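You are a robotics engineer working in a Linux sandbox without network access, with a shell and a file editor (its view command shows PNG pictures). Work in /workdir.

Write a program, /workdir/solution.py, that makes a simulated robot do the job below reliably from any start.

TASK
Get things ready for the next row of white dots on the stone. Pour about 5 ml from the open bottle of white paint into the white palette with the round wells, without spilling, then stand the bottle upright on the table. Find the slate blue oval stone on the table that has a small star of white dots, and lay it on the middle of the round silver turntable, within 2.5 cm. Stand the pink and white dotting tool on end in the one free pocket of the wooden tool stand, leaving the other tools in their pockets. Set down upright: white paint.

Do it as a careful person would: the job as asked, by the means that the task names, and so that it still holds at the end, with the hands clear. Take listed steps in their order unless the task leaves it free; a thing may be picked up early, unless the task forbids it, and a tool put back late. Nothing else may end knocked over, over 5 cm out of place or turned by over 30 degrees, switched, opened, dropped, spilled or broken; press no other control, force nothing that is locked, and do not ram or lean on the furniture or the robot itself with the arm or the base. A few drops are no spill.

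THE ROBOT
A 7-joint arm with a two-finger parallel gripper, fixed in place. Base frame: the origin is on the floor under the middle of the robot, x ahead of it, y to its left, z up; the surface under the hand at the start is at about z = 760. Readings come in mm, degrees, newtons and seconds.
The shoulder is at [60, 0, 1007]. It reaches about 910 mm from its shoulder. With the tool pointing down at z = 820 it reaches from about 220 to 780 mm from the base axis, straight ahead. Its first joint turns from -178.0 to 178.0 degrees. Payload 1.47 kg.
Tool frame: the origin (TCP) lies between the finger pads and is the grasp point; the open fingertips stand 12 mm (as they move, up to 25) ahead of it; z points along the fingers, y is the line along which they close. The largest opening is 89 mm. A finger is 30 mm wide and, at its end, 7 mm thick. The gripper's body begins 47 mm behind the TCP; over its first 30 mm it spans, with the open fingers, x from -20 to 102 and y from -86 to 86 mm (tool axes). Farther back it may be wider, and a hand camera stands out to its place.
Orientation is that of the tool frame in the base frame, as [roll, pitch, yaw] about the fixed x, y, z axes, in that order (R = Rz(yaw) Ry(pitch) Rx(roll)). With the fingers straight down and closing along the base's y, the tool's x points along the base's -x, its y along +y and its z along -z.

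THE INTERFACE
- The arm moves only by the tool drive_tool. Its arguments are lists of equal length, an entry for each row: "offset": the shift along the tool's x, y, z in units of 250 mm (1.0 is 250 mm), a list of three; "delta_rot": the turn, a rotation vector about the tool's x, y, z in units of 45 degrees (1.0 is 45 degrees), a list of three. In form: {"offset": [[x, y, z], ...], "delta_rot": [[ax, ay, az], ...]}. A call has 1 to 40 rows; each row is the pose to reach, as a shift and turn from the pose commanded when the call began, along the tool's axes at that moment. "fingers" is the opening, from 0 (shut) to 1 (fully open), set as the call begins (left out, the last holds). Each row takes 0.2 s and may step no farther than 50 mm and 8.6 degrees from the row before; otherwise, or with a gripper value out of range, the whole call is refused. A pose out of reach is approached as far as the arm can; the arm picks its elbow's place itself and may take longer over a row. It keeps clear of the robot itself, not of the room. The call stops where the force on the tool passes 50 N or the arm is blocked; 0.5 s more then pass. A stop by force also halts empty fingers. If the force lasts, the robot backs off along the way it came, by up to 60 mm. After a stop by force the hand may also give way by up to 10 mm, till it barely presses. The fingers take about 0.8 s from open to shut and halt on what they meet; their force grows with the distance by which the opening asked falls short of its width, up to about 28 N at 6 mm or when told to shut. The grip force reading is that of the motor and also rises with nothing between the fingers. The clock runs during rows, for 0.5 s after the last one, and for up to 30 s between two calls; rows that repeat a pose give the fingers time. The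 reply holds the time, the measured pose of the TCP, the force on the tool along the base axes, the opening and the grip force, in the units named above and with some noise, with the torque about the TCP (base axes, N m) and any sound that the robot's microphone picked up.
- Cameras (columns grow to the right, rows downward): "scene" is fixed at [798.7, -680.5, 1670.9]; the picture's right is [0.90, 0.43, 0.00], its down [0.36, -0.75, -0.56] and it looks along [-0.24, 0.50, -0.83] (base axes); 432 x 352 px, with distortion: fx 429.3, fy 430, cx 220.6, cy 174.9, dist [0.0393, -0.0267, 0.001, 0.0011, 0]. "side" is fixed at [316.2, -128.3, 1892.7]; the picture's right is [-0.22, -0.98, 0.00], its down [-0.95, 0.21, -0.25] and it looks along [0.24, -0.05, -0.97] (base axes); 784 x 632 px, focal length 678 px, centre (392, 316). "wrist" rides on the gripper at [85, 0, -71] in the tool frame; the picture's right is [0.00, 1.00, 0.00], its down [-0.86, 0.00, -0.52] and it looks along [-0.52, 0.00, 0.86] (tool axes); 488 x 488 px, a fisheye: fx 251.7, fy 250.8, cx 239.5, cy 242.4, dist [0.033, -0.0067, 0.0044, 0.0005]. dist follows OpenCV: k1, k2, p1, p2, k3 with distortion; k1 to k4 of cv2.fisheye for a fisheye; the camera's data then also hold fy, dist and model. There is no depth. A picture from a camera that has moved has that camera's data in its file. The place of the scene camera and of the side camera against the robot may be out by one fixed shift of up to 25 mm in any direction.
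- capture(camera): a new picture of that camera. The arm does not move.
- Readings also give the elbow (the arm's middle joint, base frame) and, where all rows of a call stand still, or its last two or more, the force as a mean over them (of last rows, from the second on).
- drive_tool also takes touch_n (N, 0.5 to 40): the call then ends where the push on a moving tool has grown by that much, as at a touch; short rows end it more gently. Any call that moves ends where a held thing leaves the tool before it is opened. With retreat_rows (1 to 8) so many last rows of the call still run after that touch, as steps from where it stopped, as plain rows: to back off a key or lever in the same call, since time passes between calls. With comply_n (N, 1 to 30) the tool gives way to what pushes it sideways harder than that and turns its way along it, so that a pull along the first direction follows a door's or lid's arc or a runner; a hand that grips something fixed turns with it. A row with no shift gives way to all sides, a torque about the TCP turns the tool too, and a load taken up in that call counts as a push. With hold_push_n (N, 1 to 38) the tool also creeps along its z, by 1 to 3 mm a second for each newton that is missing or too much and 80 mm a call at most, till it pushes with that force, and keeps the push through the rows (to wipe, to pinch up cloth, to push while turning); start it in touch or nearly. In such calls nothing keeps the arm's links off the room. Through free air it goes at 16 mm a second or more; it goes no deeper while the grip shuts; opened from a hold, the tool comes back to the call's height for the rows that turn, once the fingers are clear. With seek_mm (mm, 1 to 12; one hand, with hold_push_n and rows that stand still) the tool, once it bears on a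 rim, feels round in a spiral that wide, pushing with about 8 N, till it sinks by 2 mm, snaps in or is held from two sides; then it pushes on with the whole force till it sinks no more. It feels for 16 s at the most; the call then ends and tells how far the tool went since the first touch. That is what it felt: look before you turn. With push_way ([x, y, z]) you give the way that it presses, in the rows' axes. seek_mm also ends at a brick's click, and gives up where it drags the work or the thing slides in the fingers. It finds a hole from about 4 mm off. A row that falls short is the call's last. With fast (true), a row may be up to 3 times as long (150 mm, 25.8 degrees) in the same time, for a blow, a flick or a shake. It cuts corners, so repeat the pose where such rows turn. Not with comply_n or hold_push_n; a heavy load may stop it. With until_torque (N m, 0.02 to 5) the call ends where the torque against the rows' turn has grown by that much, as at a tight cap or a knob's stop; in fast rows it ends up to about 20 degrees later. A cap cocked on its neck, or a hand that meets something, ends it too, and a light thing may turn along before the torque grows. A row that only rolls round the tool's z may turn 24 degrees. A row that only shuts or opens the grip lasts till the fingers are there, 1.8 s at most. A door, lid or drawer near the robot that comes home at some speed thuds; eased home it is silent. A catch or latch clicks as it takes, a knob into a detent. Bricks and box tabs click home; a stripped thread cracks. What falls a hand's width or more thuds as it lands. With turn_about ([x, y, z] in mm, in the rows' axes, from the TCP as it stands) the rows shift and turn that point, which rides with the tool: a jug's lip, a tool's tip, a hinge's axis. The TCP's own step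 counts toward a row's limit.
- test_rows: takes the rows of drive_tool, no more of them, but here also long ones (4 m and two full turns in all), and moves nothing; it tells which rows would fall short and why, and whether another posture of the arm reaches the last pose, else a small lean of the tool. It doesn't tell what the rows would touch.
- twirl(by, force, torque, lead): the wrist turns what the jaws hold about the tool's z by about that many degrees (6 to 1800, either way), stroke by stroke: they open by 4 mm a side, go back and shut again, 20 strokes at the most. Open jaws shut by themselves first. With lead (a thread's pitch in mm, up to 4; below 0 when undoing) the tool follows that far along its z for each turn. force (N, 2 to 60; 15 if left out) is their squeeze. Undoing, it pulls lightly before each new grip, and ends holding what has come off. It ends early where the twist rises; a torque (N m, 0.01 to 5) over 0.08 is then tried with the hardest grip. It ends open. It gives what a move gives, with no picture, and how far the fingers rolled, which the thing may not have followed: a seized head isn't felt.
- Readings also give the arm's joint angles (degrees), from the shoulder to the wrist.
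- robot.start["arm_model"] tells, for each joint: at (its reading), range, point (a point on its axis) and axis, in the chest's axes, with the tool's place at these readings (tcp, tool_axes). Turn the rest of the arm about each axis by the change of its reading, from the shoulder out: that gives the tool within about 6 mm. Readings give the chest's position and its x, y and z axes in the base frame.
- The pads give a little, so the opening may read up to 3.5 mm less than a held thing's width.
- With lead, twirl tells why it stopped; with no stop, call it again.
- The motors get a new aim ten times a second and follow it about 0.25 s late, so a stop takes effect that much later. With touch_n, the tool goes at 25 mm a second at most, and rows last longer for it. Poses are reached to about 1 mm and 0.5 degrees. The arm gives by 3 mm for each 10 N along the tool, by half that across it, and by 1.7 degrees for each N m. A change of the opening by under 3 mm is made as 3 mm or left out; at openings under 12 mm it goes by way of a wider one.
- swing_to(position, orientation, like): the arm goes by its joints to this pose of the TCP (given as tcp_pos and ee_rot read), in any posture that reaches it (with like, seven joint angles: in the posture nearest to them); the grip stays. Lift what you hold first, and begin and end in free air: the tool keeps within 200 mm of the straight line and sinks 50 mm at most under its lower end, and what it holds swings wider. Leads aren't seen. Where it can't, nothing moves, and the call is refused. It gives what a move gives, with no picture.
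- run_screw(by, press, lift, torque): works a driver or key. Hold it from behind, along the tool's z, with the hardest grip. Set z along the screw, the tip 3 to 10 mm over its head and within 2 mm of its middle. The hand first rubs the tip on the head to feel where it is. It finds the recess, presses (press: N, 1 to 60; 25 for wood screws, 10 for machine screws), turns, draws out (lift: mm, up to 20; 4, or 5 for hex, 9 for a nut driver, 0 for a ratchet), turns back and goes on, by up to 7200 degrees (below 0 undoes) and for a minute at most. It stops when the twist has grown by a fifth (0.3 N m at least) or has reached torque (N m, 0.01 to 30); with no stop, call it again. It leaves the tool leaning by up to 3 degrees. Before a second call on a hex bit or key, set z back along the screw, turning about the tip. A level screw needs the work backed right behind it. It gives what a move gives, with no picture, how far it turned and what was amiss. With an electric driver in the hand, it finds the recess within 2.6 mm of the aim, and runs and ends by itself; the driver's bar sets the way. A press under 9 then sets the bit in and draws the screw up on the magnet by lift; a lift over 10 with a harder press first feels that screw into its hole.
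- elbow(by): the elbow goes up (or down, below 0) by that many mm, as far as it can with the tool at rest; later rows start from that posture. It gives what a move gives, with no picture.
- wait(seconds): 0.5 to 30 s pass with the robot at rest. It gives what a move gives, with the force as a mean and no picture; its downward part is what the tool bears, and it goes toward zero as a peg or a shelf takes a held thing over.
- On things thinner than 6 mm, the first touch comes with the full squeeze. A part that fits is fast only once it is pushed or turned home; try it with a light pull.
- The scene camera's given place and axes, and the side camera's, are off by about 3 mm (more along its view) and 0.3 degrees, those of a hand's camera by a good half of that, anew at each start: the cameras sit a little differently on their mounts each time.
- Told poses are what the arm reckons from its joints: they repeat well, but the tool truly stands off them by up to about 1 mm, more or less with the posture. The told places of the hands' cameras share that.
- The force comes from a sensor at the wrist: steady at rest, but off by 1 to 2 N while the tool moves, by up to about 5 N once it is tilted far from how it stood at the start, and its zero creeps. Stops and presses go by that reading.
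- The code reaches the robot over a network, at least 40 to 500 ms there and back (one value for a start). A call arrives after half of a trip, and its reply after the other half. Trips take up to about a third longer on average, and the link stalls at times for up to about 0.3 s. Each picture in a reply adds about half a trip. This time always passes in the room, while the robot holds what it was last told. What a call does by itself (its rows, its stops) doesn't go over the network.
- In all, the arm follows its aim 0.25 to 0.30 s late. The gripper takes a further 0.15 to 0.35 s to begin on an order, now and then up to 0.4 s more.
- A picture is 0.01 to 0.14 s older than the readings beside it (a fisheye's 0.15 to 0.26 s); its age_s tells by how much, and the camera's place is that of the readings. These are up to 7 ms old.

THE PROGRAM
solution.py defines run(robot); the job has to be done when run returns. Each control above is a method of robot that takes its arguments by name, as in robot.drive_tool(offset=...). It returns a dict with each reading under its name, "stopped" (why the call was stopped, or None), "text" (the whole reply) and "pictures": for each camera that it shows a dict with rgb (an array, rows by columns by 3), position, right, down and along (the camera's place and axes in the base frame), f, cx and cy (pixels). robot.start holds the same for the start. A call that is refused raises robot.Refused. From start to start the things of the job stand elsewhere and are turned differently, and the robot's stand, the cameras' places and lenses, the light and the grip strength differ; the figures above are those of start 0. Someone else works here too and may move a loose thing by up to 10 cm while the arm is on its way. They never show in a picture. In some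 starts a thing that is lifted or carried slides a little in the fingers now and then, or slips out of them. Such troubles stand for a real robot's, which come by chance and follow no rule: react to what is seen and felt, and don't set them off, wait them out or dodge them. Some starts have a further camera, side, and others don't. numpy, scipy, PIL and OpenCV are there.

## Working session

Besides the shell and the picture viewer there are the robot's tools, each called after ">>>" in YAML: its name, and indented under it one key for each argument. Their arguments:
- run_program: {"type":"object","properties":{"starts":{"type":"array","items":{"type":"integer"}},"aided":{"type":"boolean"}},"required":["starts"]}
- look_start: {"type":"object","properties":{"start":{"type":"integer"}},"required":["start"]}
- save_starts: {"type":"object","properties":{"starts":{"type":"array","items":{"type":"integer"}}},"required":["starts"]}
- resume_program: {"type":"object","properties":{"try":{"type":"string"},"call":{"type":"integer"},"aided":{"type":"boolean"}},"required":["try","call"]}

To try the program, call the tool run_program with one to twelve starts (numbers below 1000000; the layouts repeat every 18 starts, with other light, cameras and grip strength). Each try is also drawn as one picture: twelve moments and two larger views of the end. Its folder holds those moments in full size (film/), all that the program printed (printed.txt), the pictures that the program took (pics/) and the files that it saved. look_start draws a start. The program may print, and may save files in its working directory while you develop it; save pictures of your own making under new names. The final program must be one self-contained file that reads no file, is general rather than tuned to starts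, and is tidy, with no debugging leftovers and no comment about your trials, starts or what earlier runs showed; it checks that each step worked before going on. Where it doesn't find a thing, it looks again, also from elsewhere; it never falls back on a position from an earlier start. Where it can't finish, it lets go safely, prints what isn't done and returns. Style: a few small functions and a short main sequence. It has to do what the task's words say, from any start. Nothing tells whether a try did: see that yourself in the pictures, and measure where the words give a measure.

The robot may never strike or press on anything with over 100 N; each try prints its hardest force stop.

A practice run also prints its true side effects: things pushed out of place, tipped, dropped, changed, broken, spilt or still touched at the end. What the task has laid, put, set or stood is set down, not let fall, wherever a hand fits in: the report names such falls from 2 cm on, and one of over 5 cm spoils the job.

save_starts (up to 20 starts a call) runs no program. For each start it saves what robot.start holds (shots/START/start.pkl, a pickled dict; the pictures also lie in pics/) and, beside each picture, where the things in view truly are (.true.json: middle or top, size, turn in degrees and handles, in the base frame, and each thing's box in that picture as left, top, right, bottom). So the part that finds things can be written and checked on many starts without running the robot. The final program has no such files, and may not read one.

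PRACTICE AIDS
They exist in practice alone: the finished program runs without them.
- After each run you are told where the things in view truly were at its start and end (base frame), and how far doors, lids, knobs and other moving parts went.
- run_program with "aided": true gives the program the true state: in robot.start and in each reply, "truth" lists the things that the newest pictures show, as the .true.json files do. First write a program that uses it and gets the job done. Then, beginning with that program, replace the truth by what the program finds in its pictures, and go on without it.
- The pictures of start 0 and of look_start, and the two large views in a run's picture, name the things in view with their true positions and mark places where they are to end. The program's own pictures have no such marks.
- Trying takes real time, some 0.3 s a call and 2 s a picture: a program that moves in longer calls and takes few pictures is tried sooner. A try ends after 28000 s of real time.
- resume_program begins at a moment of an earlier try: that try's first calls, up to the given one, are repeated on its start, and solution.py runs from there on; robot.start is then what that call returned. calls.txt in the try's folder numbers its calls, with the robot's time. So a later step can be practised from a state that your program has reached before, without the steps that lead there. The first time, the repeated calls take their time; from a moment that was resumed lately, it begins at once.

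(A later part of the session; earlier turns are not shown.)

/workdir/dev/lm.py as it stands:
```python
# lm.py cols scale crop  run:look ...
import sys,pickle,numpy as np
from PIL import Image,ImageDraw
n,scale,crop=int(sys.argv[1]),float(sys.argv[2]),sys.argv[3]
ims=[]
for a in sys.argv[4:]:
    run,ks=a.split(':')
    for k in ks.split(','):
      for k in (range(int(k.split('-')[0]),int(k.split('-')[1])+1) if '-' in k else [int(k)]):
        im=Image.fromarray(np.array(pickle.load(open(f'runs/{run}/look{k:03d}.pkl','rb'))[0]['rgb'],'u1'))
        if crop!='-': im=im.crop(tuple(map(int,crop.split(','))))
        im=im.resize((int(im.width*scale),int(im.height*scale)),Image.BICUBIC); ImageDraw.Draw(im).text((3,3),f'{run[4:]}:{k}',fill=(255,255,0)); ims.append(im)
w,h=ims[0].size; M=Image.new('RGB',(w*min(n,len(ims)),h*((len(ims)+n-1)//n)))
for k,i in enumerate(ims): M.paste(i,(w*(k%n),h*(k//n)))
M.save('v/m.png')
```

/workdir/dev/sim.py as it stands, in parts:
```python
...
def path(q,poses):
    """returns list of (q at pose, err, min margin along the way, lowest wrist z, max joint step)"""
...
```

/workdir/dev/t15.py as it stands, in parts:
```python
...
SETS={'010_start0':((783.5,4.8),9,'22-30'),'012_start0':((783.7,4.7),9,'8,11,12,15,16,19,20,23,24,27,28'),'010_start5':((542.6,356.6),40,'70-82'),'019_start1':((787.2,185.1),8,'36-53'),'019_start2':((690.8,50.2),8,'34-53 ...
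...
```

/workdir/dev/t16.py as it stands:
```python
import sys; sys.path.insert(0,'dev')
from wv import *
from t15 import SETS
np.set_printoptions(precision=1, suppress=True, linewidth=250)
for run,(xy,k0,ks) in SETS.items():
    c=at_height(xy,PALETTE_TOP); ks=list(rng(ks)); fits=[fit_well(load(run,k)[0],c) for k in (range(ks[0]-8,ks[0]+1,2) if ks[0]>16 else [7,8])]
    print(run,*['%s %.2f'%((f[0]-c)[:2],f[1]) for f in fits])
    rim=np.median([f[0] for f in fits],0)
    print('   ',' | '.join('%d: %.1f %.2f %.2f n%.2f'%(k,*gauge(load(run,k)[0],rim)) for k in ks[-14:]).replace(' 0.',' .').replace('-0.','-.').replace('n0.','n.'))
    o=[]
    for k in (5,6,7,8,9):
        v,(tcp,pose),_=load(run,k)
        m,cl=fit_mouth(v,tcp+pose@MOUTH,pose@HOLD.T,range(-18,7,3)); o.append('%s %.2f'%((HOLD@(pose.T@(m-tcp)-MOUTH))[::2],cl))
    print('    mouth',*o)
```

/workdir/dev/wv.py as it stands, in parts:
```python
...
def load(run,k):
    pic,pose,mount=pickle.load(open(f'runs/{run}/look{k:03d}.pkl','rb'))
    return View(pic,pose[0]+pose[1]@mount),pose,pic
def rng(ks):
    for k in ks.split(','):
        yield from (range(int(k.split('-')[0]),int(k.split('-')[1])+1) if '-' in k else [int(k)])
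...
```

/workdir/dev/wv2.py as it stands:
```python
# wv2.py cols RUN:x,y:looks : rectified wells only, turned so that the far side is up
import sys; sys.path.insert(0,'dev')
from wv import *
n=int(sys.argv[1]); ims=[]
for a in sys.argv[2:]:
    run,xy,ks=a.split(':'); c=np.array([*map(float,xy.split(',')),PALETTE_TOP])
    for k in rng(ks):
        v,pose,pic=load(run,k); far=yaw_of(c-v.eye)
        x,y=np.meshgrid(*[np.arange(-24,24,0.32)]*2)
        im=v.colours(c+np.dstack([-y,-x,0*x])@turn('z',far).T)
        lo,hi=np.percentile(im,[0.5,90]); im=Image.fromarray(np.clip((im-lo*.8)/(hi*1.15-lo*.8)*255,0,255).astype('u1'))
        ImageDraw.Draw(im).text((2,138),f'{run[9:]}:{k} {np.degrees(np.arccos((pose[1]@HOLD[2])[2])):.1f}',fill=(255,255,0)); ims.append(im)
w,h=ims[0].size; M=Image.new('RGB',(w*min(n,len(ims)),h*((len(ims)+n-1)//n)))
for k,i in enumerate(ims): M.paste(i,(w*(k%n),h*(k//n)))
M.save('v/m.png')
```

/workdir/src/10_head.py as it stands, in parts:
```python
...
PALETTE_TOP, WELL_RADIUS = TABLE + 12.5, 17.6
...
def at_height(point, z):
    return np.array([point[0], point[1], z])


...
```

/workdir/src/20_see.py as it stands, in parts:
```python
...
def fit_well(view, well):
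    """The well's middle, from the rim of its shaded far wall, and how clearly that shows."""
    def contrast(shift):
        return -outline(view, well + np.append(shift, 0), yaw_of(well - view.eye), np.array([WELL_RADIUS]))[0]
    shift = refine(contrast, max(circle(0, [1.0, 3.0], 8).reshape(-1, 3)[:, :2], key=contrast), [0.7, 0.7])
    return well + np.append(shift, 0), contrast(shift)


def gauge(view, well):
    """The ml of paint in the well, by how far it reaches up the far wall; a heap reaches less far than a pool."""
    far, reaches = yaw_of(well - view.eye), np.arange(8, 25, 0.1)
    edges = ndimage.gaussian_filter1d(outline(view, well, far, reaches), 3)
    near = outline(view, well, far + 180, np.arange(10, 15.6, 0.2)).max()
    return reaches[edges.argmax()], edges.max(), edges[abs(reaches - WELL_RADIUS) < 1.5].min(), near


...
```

View /workdir/start0/pics/000_scene.png

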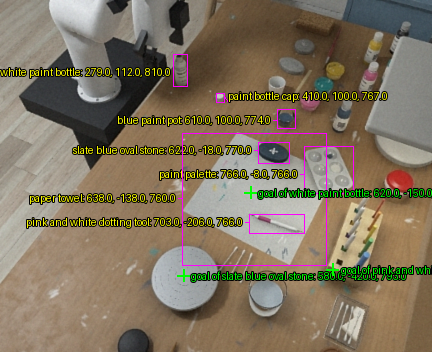

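```bash
cd /workdir; cat dev/wv.py | head -20; python dev/t16.py
```

```text
# wv.py cols RUN x,y looks : rectified views of the well + mouth crop
import sys,pickle,glob,numpy as np
sys.path.insert(0,'dev')
exec(''.join(open(f).read() for f in sorted(glob.glob('src/[1-4]*.py'))))
from PIL import Image,ImageDraw
def load(run,k):
    pic,pose,mount=pickle.load(open(f'runs/{run}/look{k:03d}.pkl','rb'))
    return View(pic,pose[0]+pose[1]@mount),pose,pic
def rng(ks):
    for k in ks.split(','):
        yield from (range(int(k.split('-')[0]),int(k.split('-')[1])+1) if '-' in k else [int(k)])
if __name__=='__main__':
  n=int(sys.argv[1]); ims=[]
  for a in sys.argv[2:]:
    run,xy,ks=a.split(':'); c=np.array([*map(float,xy.split(',')),0])
    for k in rng(ks):
        v,pose,pic=load(run,k)
        im=v.colours(v.plan(PALETTE_TOP-1,23,0.2,c))[::-1]
        lo,hi=np.percentile(im,[0.5,99]); im=Image.fromarray(np.clip((im-lo*.8)/(hi-lo*.8)*255,0,255).astype('u1'))
        m=Image.fromarray(np.array(pic['rgb'],'u1')).crop((185,205,301,300)).resize((231,189),Image.BICUBIC)
010_start0 [ 0.9 -0.1] 0.70 [0.9 0.4] 0.70 [1.  0.2] 0.66 [1.1 0.1] 0.65 [0.9 0.6] 0.63
    22: 8.4 .75 -.63 n.35 | 23: 8.7 .74 -.61 n.35 | 24: 9.1 .58 -.58 n.28 | 25: 8.9 .73 -.56 n.44 | 26: 8.8 .60 -.69 n.71 | 27: 8.7 .91 -.68 n.53 | 28: 10.2 .89 -.76 n.57 | 29: 10.6 .89 -.81 n.78 | 30: 14.2 .79 -.76 n.51
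    mouth [-1.   0.4] 0.97 [-1.   0.3] 0.96 [-1.2  0.4] 0.96 [-1.7  0.9] 0.87 [-2.1  1.3] 0.87
012_start0 [0.8 0.2] 0.63 [0.9 0.4] 0.65
    8: 8.8 .87 -.62 n.48 | 11: 9.1 .67 -.58 n.64 | 12: 8.9 .96 -.62 n.68 | 15: 9.8 .92 -.64 n.75 | 16: 9.8 .93 -.66 n.74 | 19: 10.1 .94 -.65 n.55 | 20: 10.2 .86 -.72 n.83 | 23: 15.0 .88 -.61 n.40 | 24: 15.6 .77 -.42 n.33 | 27: 16.9 .75 -.08 n.23 | 28: 18.8 .89 .05 n.03
    mouth [0.1 0.3] 0.98 [-0.1 -0.1] 0.96 [-2.3  3.5] 0.57 [-3.2  4.8] 0.57 [-1.3  1.8] 0.53
010_start5 [-0.2  2. ] 0.59 [-0.7  1.7] 0.57 [-0.2  1.8] 0.72 [-0.6  2.2] 0.65 [-0.6  2.4] 0.49
    70: 8.2 .70 -.47 n.27 | 71: 8.0 .59 -.34 n.18 | 72: 8.0 .62 -.85 n.24 | 73: 9.1 .52 -.36 n.23 | 74: 9.1 .54 -.46 n.36 | 75: 10.3 .64 -.35 n.22 | 76: 10.1 .54 -.38 n.45 | 77: 10.1 .51 -.42 n.62 | 78: 11.5 .80 -.46 n.51 | 79: 9.4 .39 -.64 n.74 | 80: 12.6 .81 -.65 n.70 | 81: 12.7 .83 -.63 n.83 | 82: 12.9 .83 -.62 n.92
    mouth [7.7 6.1] 0.16 [ 0.5 -0.7] 1.00 [-0.9  0.9] 0.82 [-1.   1.1] 0.82 [-0.8  0.6] 0.91
019_start1 [1.6 0.4] 0.65 [1.6 0.4] 0.68 [1.4 0.4] 0.69 [1.6 0.4] 0.67 [1.7 0.4] 0.69
    40: 8.4 .39 -.67 n.61 | 41: 8.0 .54 -.65 n.57 | 42: 8.0 .65 -.68 n.69 | 43: 8.0 .87 -.68 n.49 | 44: 9.1 .94 -.75 n.50 | 45: 9.5 .94 -.76 n.64 | 46: 10.0 .94 -.73 n.73 | 47: 11.3 .90 -.81 n.68 | 48: 12.4 .88 -.71 n.85 | 49: 12.7 .84 -.34 n.85 | 50: 13.2 .40 -.22 n.26 | 51: 16.0 .75 -.17 n.15 | 52: 16.9 .65 .27 n.15 | 53: 19.2 .73 .10 n.03
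    mouth [-8.   1.1] 0.12 [9.6 9. ] 0.36 [-12.4 -18.5] 0.50 [ -5.  -11.2] 0.13 [ -9.6 -15.2] 0.14
019_start2 [0.6 1.3] 0.67 [0.5 1.2] 0.66 [0.6 1.2] 0.65 [0.5 1.4] 0.68 [0.6 1.2] 0.63
    40: 10.4 .98 -.71 n.71 | 41: 11.7 .96 -.76 n.72 | 42: 12.5 .98 -.76 n.91 | 43: 12.8 .95 -.65 n.82 | 44: 13.3 .85 -.58 n.87 | 45: 15.9 .62 -.33 n.30 | 46: 16.1 .75 -.41 n.31 | 47: 16.1 .72 -.42 n.30 | 48: 15.9 .83 -.63 n.94 | 49: 16.4 .69 -.10 n.92 | 50: 16.3 .68 -.15 n.92 | 51: 16.9 .70 .08 n.95 | 52: 16.9 .64 .09 n.92 | 53: 21.8 .84 .15 n.21
    mouth [ 0.6 -0.5] 0.98 [0.3 0.3] 0.92 [-0.3  1.1] 0.82 [-1.4  2.2] 0.76 [-1.5  2.2] 0.75
019_start3 [0.5 1.9] 0.65 [0.7 1.9] 0.64 [0.7 2.1] 0.65 [0.6 2.2] 0.60 [0.7 2.4] 0.62
    44: 8.0 .46 -.64 n.41 | 45: 24.9 .31 -.62 n.52 | 46: 8.0 .86 -.68 n.54 | 47: 11.0 .82 -.78 n.73 | 48: 11.4 .97 -.47 n.84 | 49: 12.2 .81 -.37 n.76 | 50: 13.7 .92 -.44 n.86 | 51: 15.1 .91 -.65 n.86 | 52: 15.7 .59 -.57 n.84 | 53: 15.0 .68 -.65 n.21 | 54: 15.1 .70 -.54 n.19 | 55: 15.3 .69 -.54 n.20 | 56: 15.2 .66 -.47 n.27 | 57: 21.7 .79 .03 n.26
    mouth [-0.9  1.2] 0.92 [-0.3  0.2] 0.98 [-0.4 -0.1] 0.87 [-5.   4.4] 0.73 [-5.1  4.5] 0.73
019_start4 [1.6 0.4] 0.65 [1.5 0.2] 0.64 [ 0.8 -0.2] 0.63 [1.8 0.4] 0.64 [1.6 0.5] 0.64
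    46: 8.0 .64 -.67 n.64 | 47: 8.0 .67 -.68 n.67 | 48: 8.6 .89 -.75 n.53 | 49: 9.3 .88 -.73 n.78 | 50: 10.6 .89 -.71 n.74 | 51: 11.2 .90 -.51 n.64 | 52: 12.1 .83 -.47 n.83 | 53: 12.5 .81 -.52 n.84 | 54: 13.5 .87 -.51 n.94 | 55: 14.8 .77 -.58 n.85 | 56: 15.2 .71 -.64 n.77 | 57: 16.0 .55 -.59 n.74 | 58: 15.6 .62 -.81 n.23 | 59: 21.4 .70 .08 n.12
    mouth [-0.3 -0.3] 0.99 [-4. -0.] 0.93 [-4.1 -0. ] 0.85 [-7.8  2.3] 0.76 [-8.   2.6] 0.77
019_start6 [0.4 0.4] 0.64 [0.3 0.7] 0.64 [0.7 0.5] 0.64 [0.7 0.5] 0.61 [0.7 0.8] 0.59
    25: 8.0 .81 -.57 n.28 | 26: 8.0 .77 -.55 n.29 | 27: 8.0 .87 -.60 n.28 | 28: 8.7 .85 -.57 n.28 | 29: 9.8 .86 -.65 n.31 | 30: 11.1 .93 -.69 n.32 | 31: 11.9 .94 -.72 n.36 | 32: 12.8 .94 -.74 n.49 | 33: 13.7 .97 -.68 n.42 | 34: 15.2 .95 -.60 n.38 | 35: 16.2 .87 -.30 n.14 | 36: 17.8 .93 .22 n-.02 | 37: 20.3 .92 .02 n-.05 | 38: 20.9 .82 .04 n-.06
    mouth [ 0.4 -0.6] 0.99 [-0.2 -0.6] 0.98 [-0.3 -0.4] 0.94 [-0.9  0.8] 0.92 [-1.1  0.9] 0.91
019_start7 [1.8 1.5] 0.81 [1.5 1.4] 0.80 [1.2 1.5] 0.77 [1.6 1.2] 0.78 [1.7 1.6] 0.71
    37: 9.4 .94 -.81 n.75 | 38: 9.8 .94 -.78 n.78 | 39: 9.6 .91 -.78 n.80 | 40: 10.5 .87 -.71 n.72 | 41: 11.2 .78 -.83 n.83 | 42: 12.3 .83 -.44 n.75 | 43: 13.2 .89 -.52 n.87 | 44: 14.6 .77 -.67 n.88 | 45: 14.3 .94 -.68 n.94 | 46: 14.6 .87 -.75 n.95 | 47: 15.3 .91 -.70 n.91 | 48: 15.4 .66 -.58 n.51 | 49: 15.3 .68 -.40 n.50 | 50: 21.2 .73 .11 n.47
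    mouth [0.9 0.1] 1.00 [0.2 0.7] 0.81 [-0.4  1.3] 0.64 [-3.1  5.9] 0.53 [-3.5  6.6] 0.53
```

```bash
cd /workdir; python dev/wv2.py 12 019_start1:787.2,185.1:42-53 019_start2:690.8,50.2:42-53 019_start3:716.2,307.8:46-57 019_start4:726,82.2:48-59 019_start6:760,183.3:27-38 019_start7:631.1,287.5:39-50 010_start5:542.6,356.6:71-82
```

```text
(no output)
```

View /workdir/v/m.png

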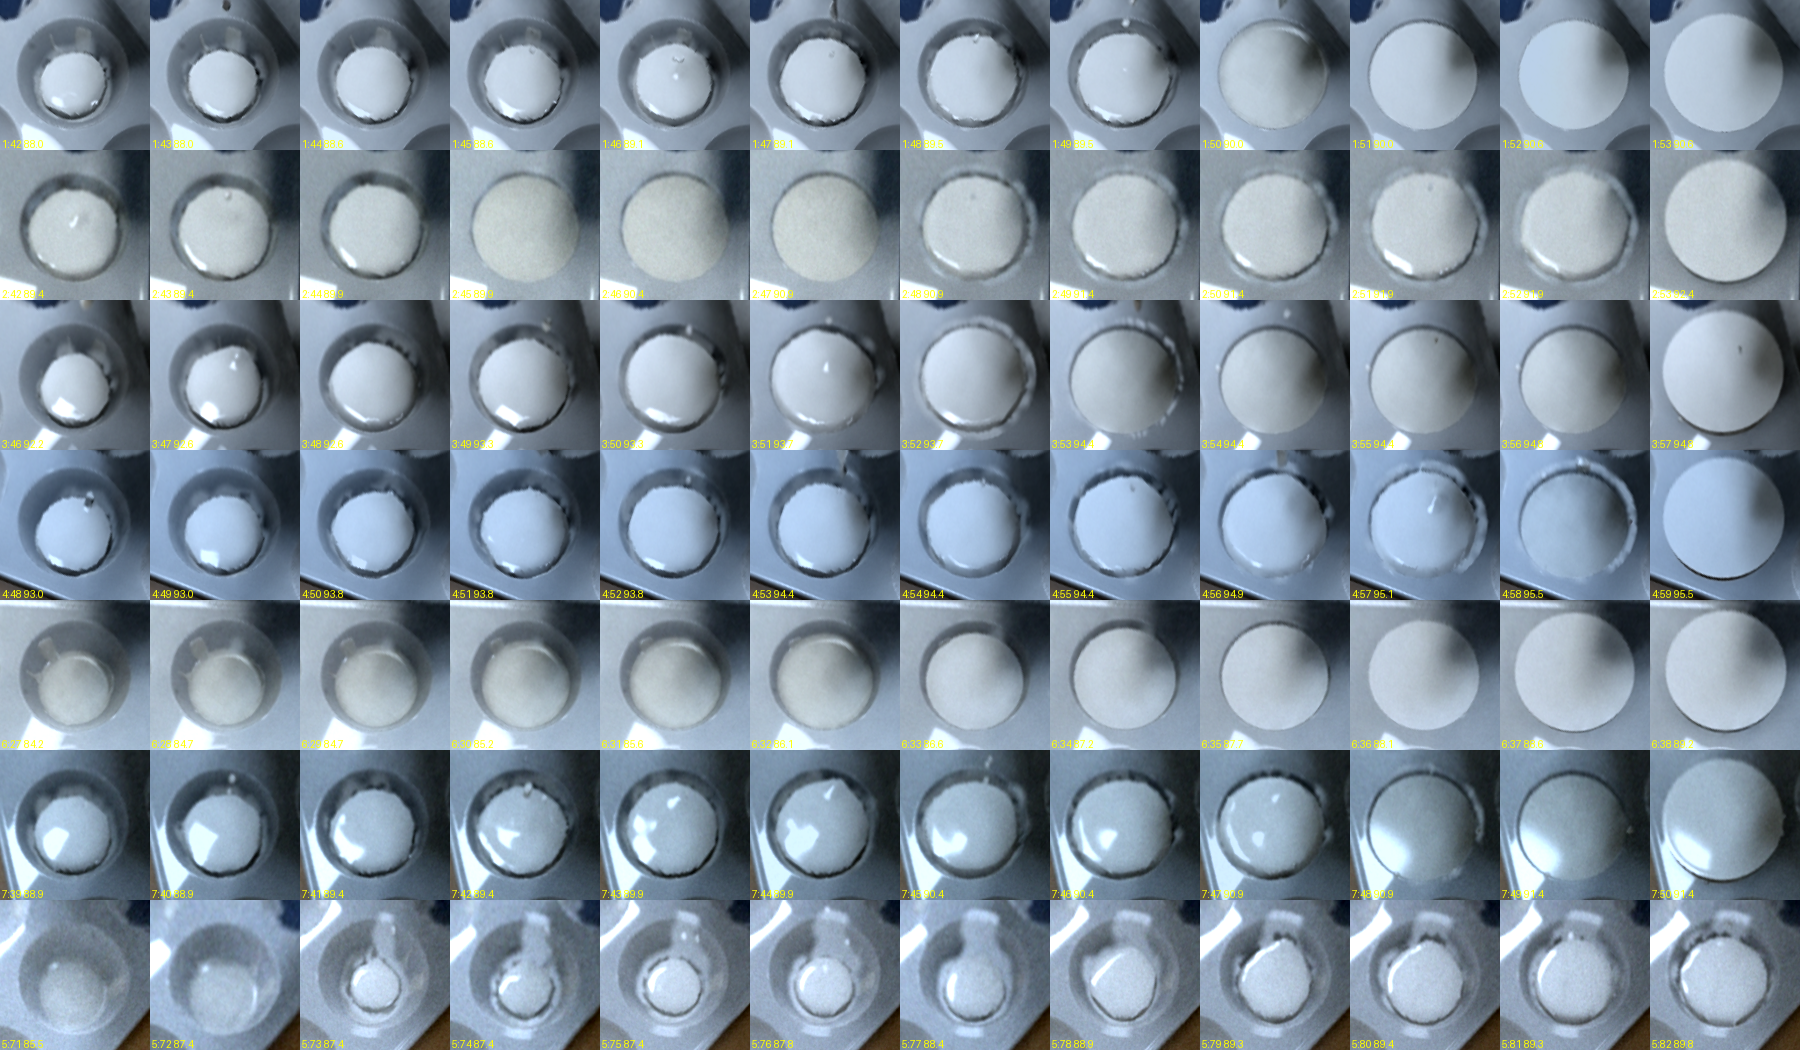

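```bash
cd /workdir; cat > dev/t17.py <<'E'
import sys; sys.path.insert(0,'dev')
from wv import *
from t15 import SETS
for run,(xy,k0,ks) in SETS.items():
    if run[:3]=='012': continue
    c=at_height(xy,PALETTE_TOP); ks=list(rng(ks)); rims=[]; out=[]
    for k in range(k0,ks[0]+2):
        v=load(run,k)[0]; r,cl=fit_well(v,c); rims.append(r); g=gauge(v,np.median(rims[-9:],0)); out.append((k,cl,*g))
    out=np.array(out); ok=out[:,3]>0.45
    print(run,'rim clear min %.2f'%out[:,1].min(),'clear %d/%d'%(ok.sum(),len(ok)),'max e',out[ok][np.argsort(-out[ok,2])[:3]][:,[0,2,3,5]].round(2).tolist())
E
python dev/t17.py; cat runs/009_start11/log.txt | cut -c1-150 | tail -22; python dev/lm.py 4 0.9 - 009_start11:8-11 009_start5:9,10 019_start1:5,6
```

```text
010_start0 rim clear min 0.63 clear 15/15 max e [[9.0, 10.3, 0.85, 0.74], [10.0, 10.1, 0.86, 0.7], [13.0, 10.1, 0.83, 0.7]]
010_start5 rim clear min 0.49 clear 32/32 max e [[44.0, 10.3, 0.69, 0.45], [40.0, 10.2, 0.67, 0.44], [43.0, 10.2, 0.69, 0.37]]
019_start1 rim clear min -0.00 clear 28/30 max e [[12.0, 10.2, 0.82, 0.83], [11.0, 9.7, 0.75, 0.7], [8.0, 9.1, 0.72, 0.51]]
019_start2 rim clear min 0.63 clear 28/28 max e [[8.0, 9.3, 0.83, 0.37], [9.0, 9.2, 0.82, 0.36], [10.0, 9.1, 0.8, 0.41]]
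019_start3 rim clear min 0.60 clear 36/36 max e [[9.0, 8.8, 0.89, 0.72], [16.0, 8.8, 0.88, 0.69], [13.0, 8.7, 0.87, 0.74]]
019_start4 rim clear min 0.63 clear 29/36 max e [[8.0, 8.4, 0.85, 0.55], [9.0, 8.3, 0.84, 0.5], [10.0, 8.0, 0.84, 0.51]]
019_start6 rim clear min 0.57 clear 19/19 max e [[8.0, 8.8, 0.82, 0.59], [9.0, 8.8, 0.83, 0.61], [10.0, 8.8, 0.84, 0.56]]
019_start7 rim clear min 0.71 clear 26/26 max e [[10.0, 9.4, 0.84, 0.34], [13.0, 9.4, 0.88, 0.32], [9.0, 9.3, 0.85, 0.37]]
 46.7 look 6 [-23.  -8.  16. 144.   5.  19.  -4.] 88.70
 46.7 (array([580.12, -69.48, 793.  ]), 0.0) [Thing(at=array([581.53, -68.32, 803.  ]), yaw=np.float64(172.79128205489172))]
 53.0 look 7 [  2. -31.  -5. 130.  -3.  61.   3.] 88.70
 57.0 look 8 [  7.  27.   0. 106.  -0.   7.   0.] 88.70
 59.5 look 9 [  7.  29.   0. 103.   0.   8.   0.] 88.70
 59.5 free pocket (array([862.35,  92.34, 812.  ]), 91.2)
 62.5 look 10 [ 11.  17.   2. 113.  -2.  25.   1.] 88.70
 62.5 tool (array([707.36, 151.46, 765.5 ]), 186.6)
 65.2 look 11 [13. 33.  1. 90. -0. 57.  7.] 88.70
 65.2 tool (array([706.27, 150.48, 765.5 ]), 186.1)
 73.3 STOP stopped in row 7: the force on the tool changed by as much as was asked; the commanded pose now lies on the row's line, as far along as the
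 73.3 ground True [0.53 0.28 2.33]
 76.1 grasp [0.53 0.28 0.  ]
 79.5 look 12 [13. 51.  1. 66. -1. 63.  7.] 9.50
 89.7 look 13 [  -3.   36.   28.  108. -140.   68.  143.] 9.50
 93.6 look 14 [  -3.   52.   24.   87. -146.   60.  140.] 9.50
101.1 STOP stopped in row 31: the force on the tool changed by as much as was asked; the commanded pose now lies on the row's line, as far along as th
101.1 seated True [ 0.35 -0.59 -0.38]
101.1 look 15 [  -1.   58.   22.   84. -149.   63.  144.] 9.50
105.3 look 16 [  -0.   51.   23.   99. -146.   71.  147.] 18.40
107.4 look 17 [  -2.   36.   26.  108. -140.   68.  144.] 18.40
117.7 look 18 [  8.  29.  -1. 103.   1.   8.  -1.] 88.70
```

View /workdir/v/m.png

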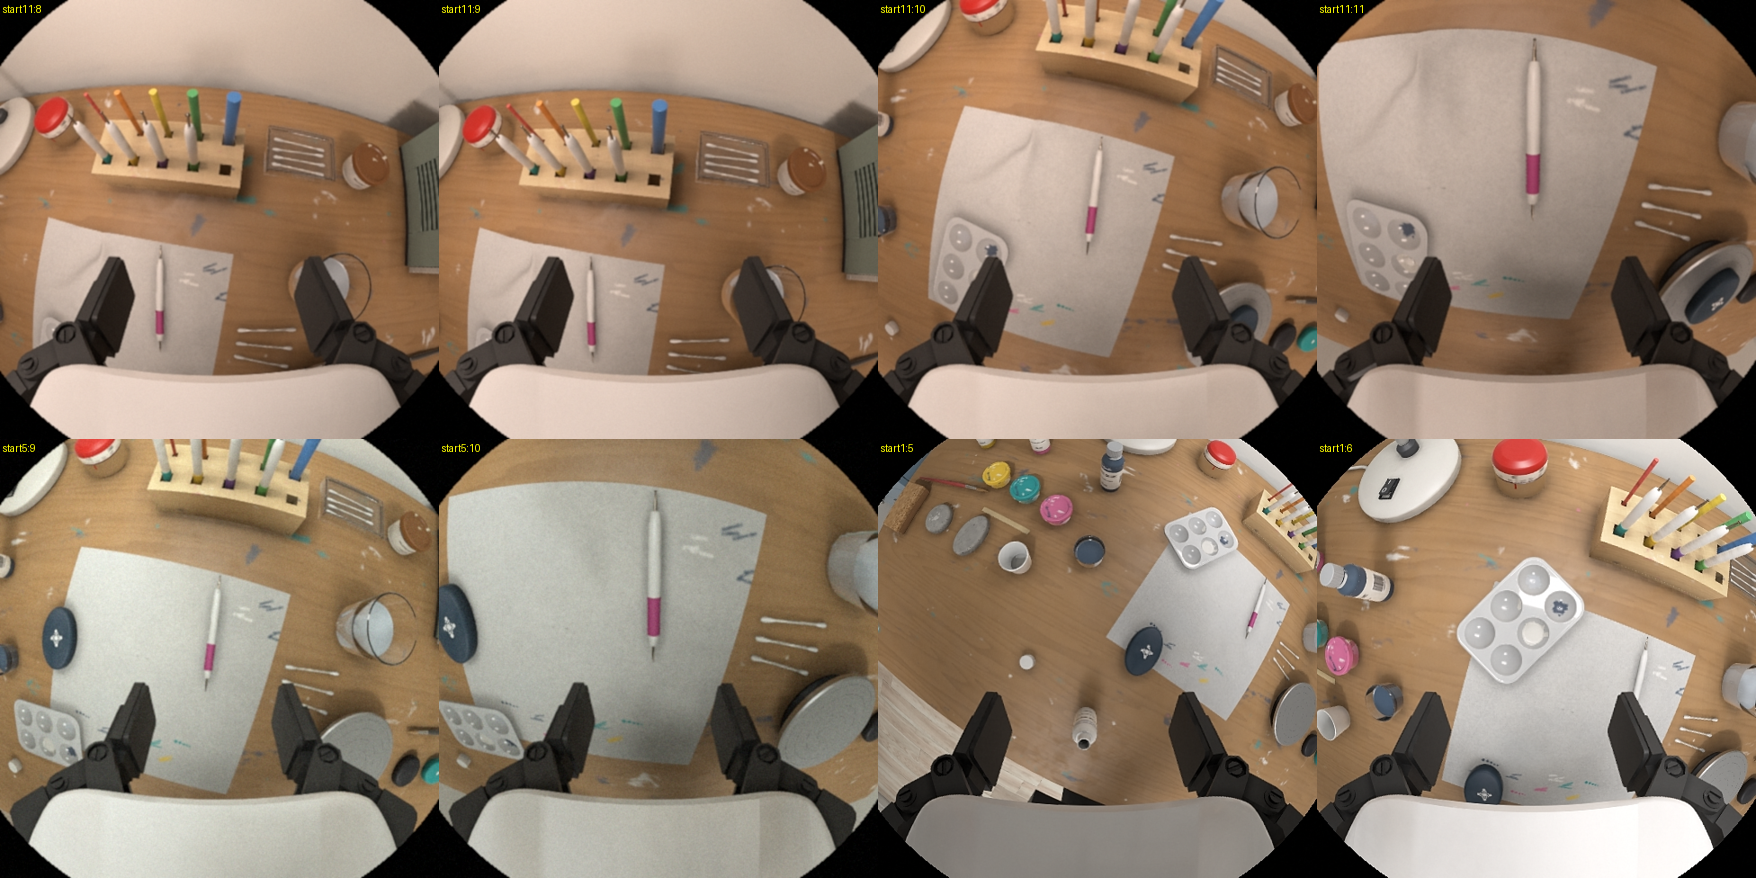

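```bash
cd /workdir; python dev/lm.py 4 0.9 - 009_start11:12-18 009_start0:12
```

```text
Traceback (most recent call last):
  File "/workdir/dev/lm.py", line 10, in <module>
    im=Image.fromarray(np.array(pickle.load(open(f'runs/{run}/look{k:03d}.pkl','rb'))[0]['rgb'],'u1'))
                                            ~~~~^^^^^^^^^^^^^^^^^^^^^^^^^^^^^^^^^^^^
FileNotFoundError: [Errno 2] No such file or directory: 'runs/009_start0/look012.pkl'
```

View /workdir/v/m.png

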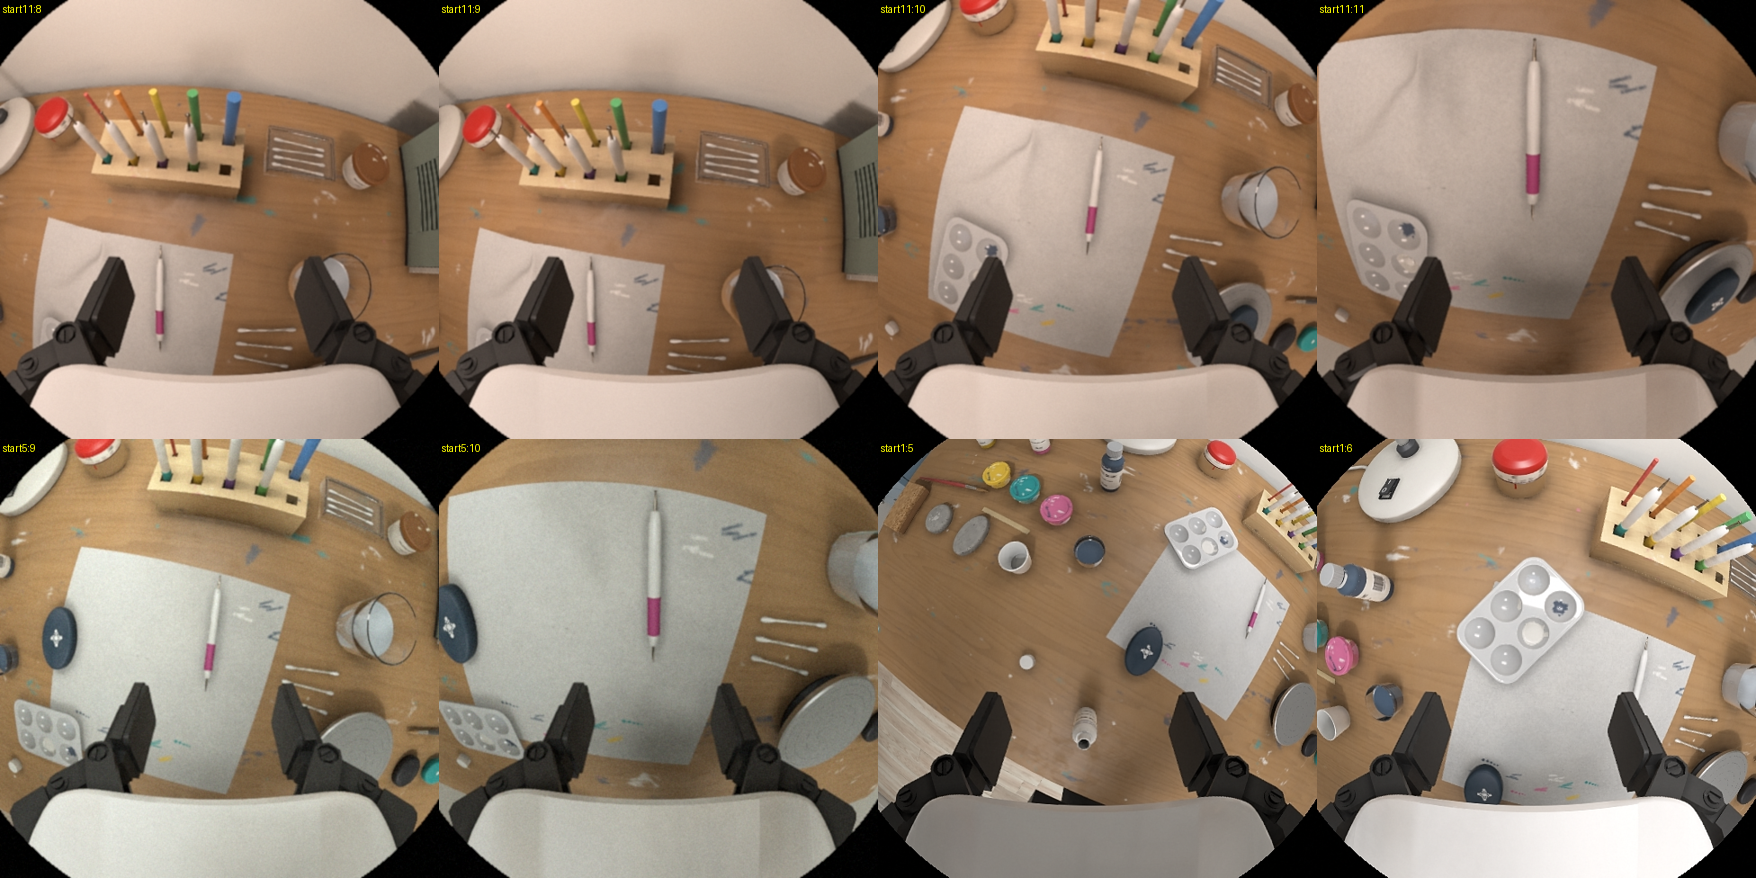

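```bash
cd /workdir; python dev/lm.py 4 0.85 - 009_start11:12-18 009_start0:11
```

```text
(no output)
```

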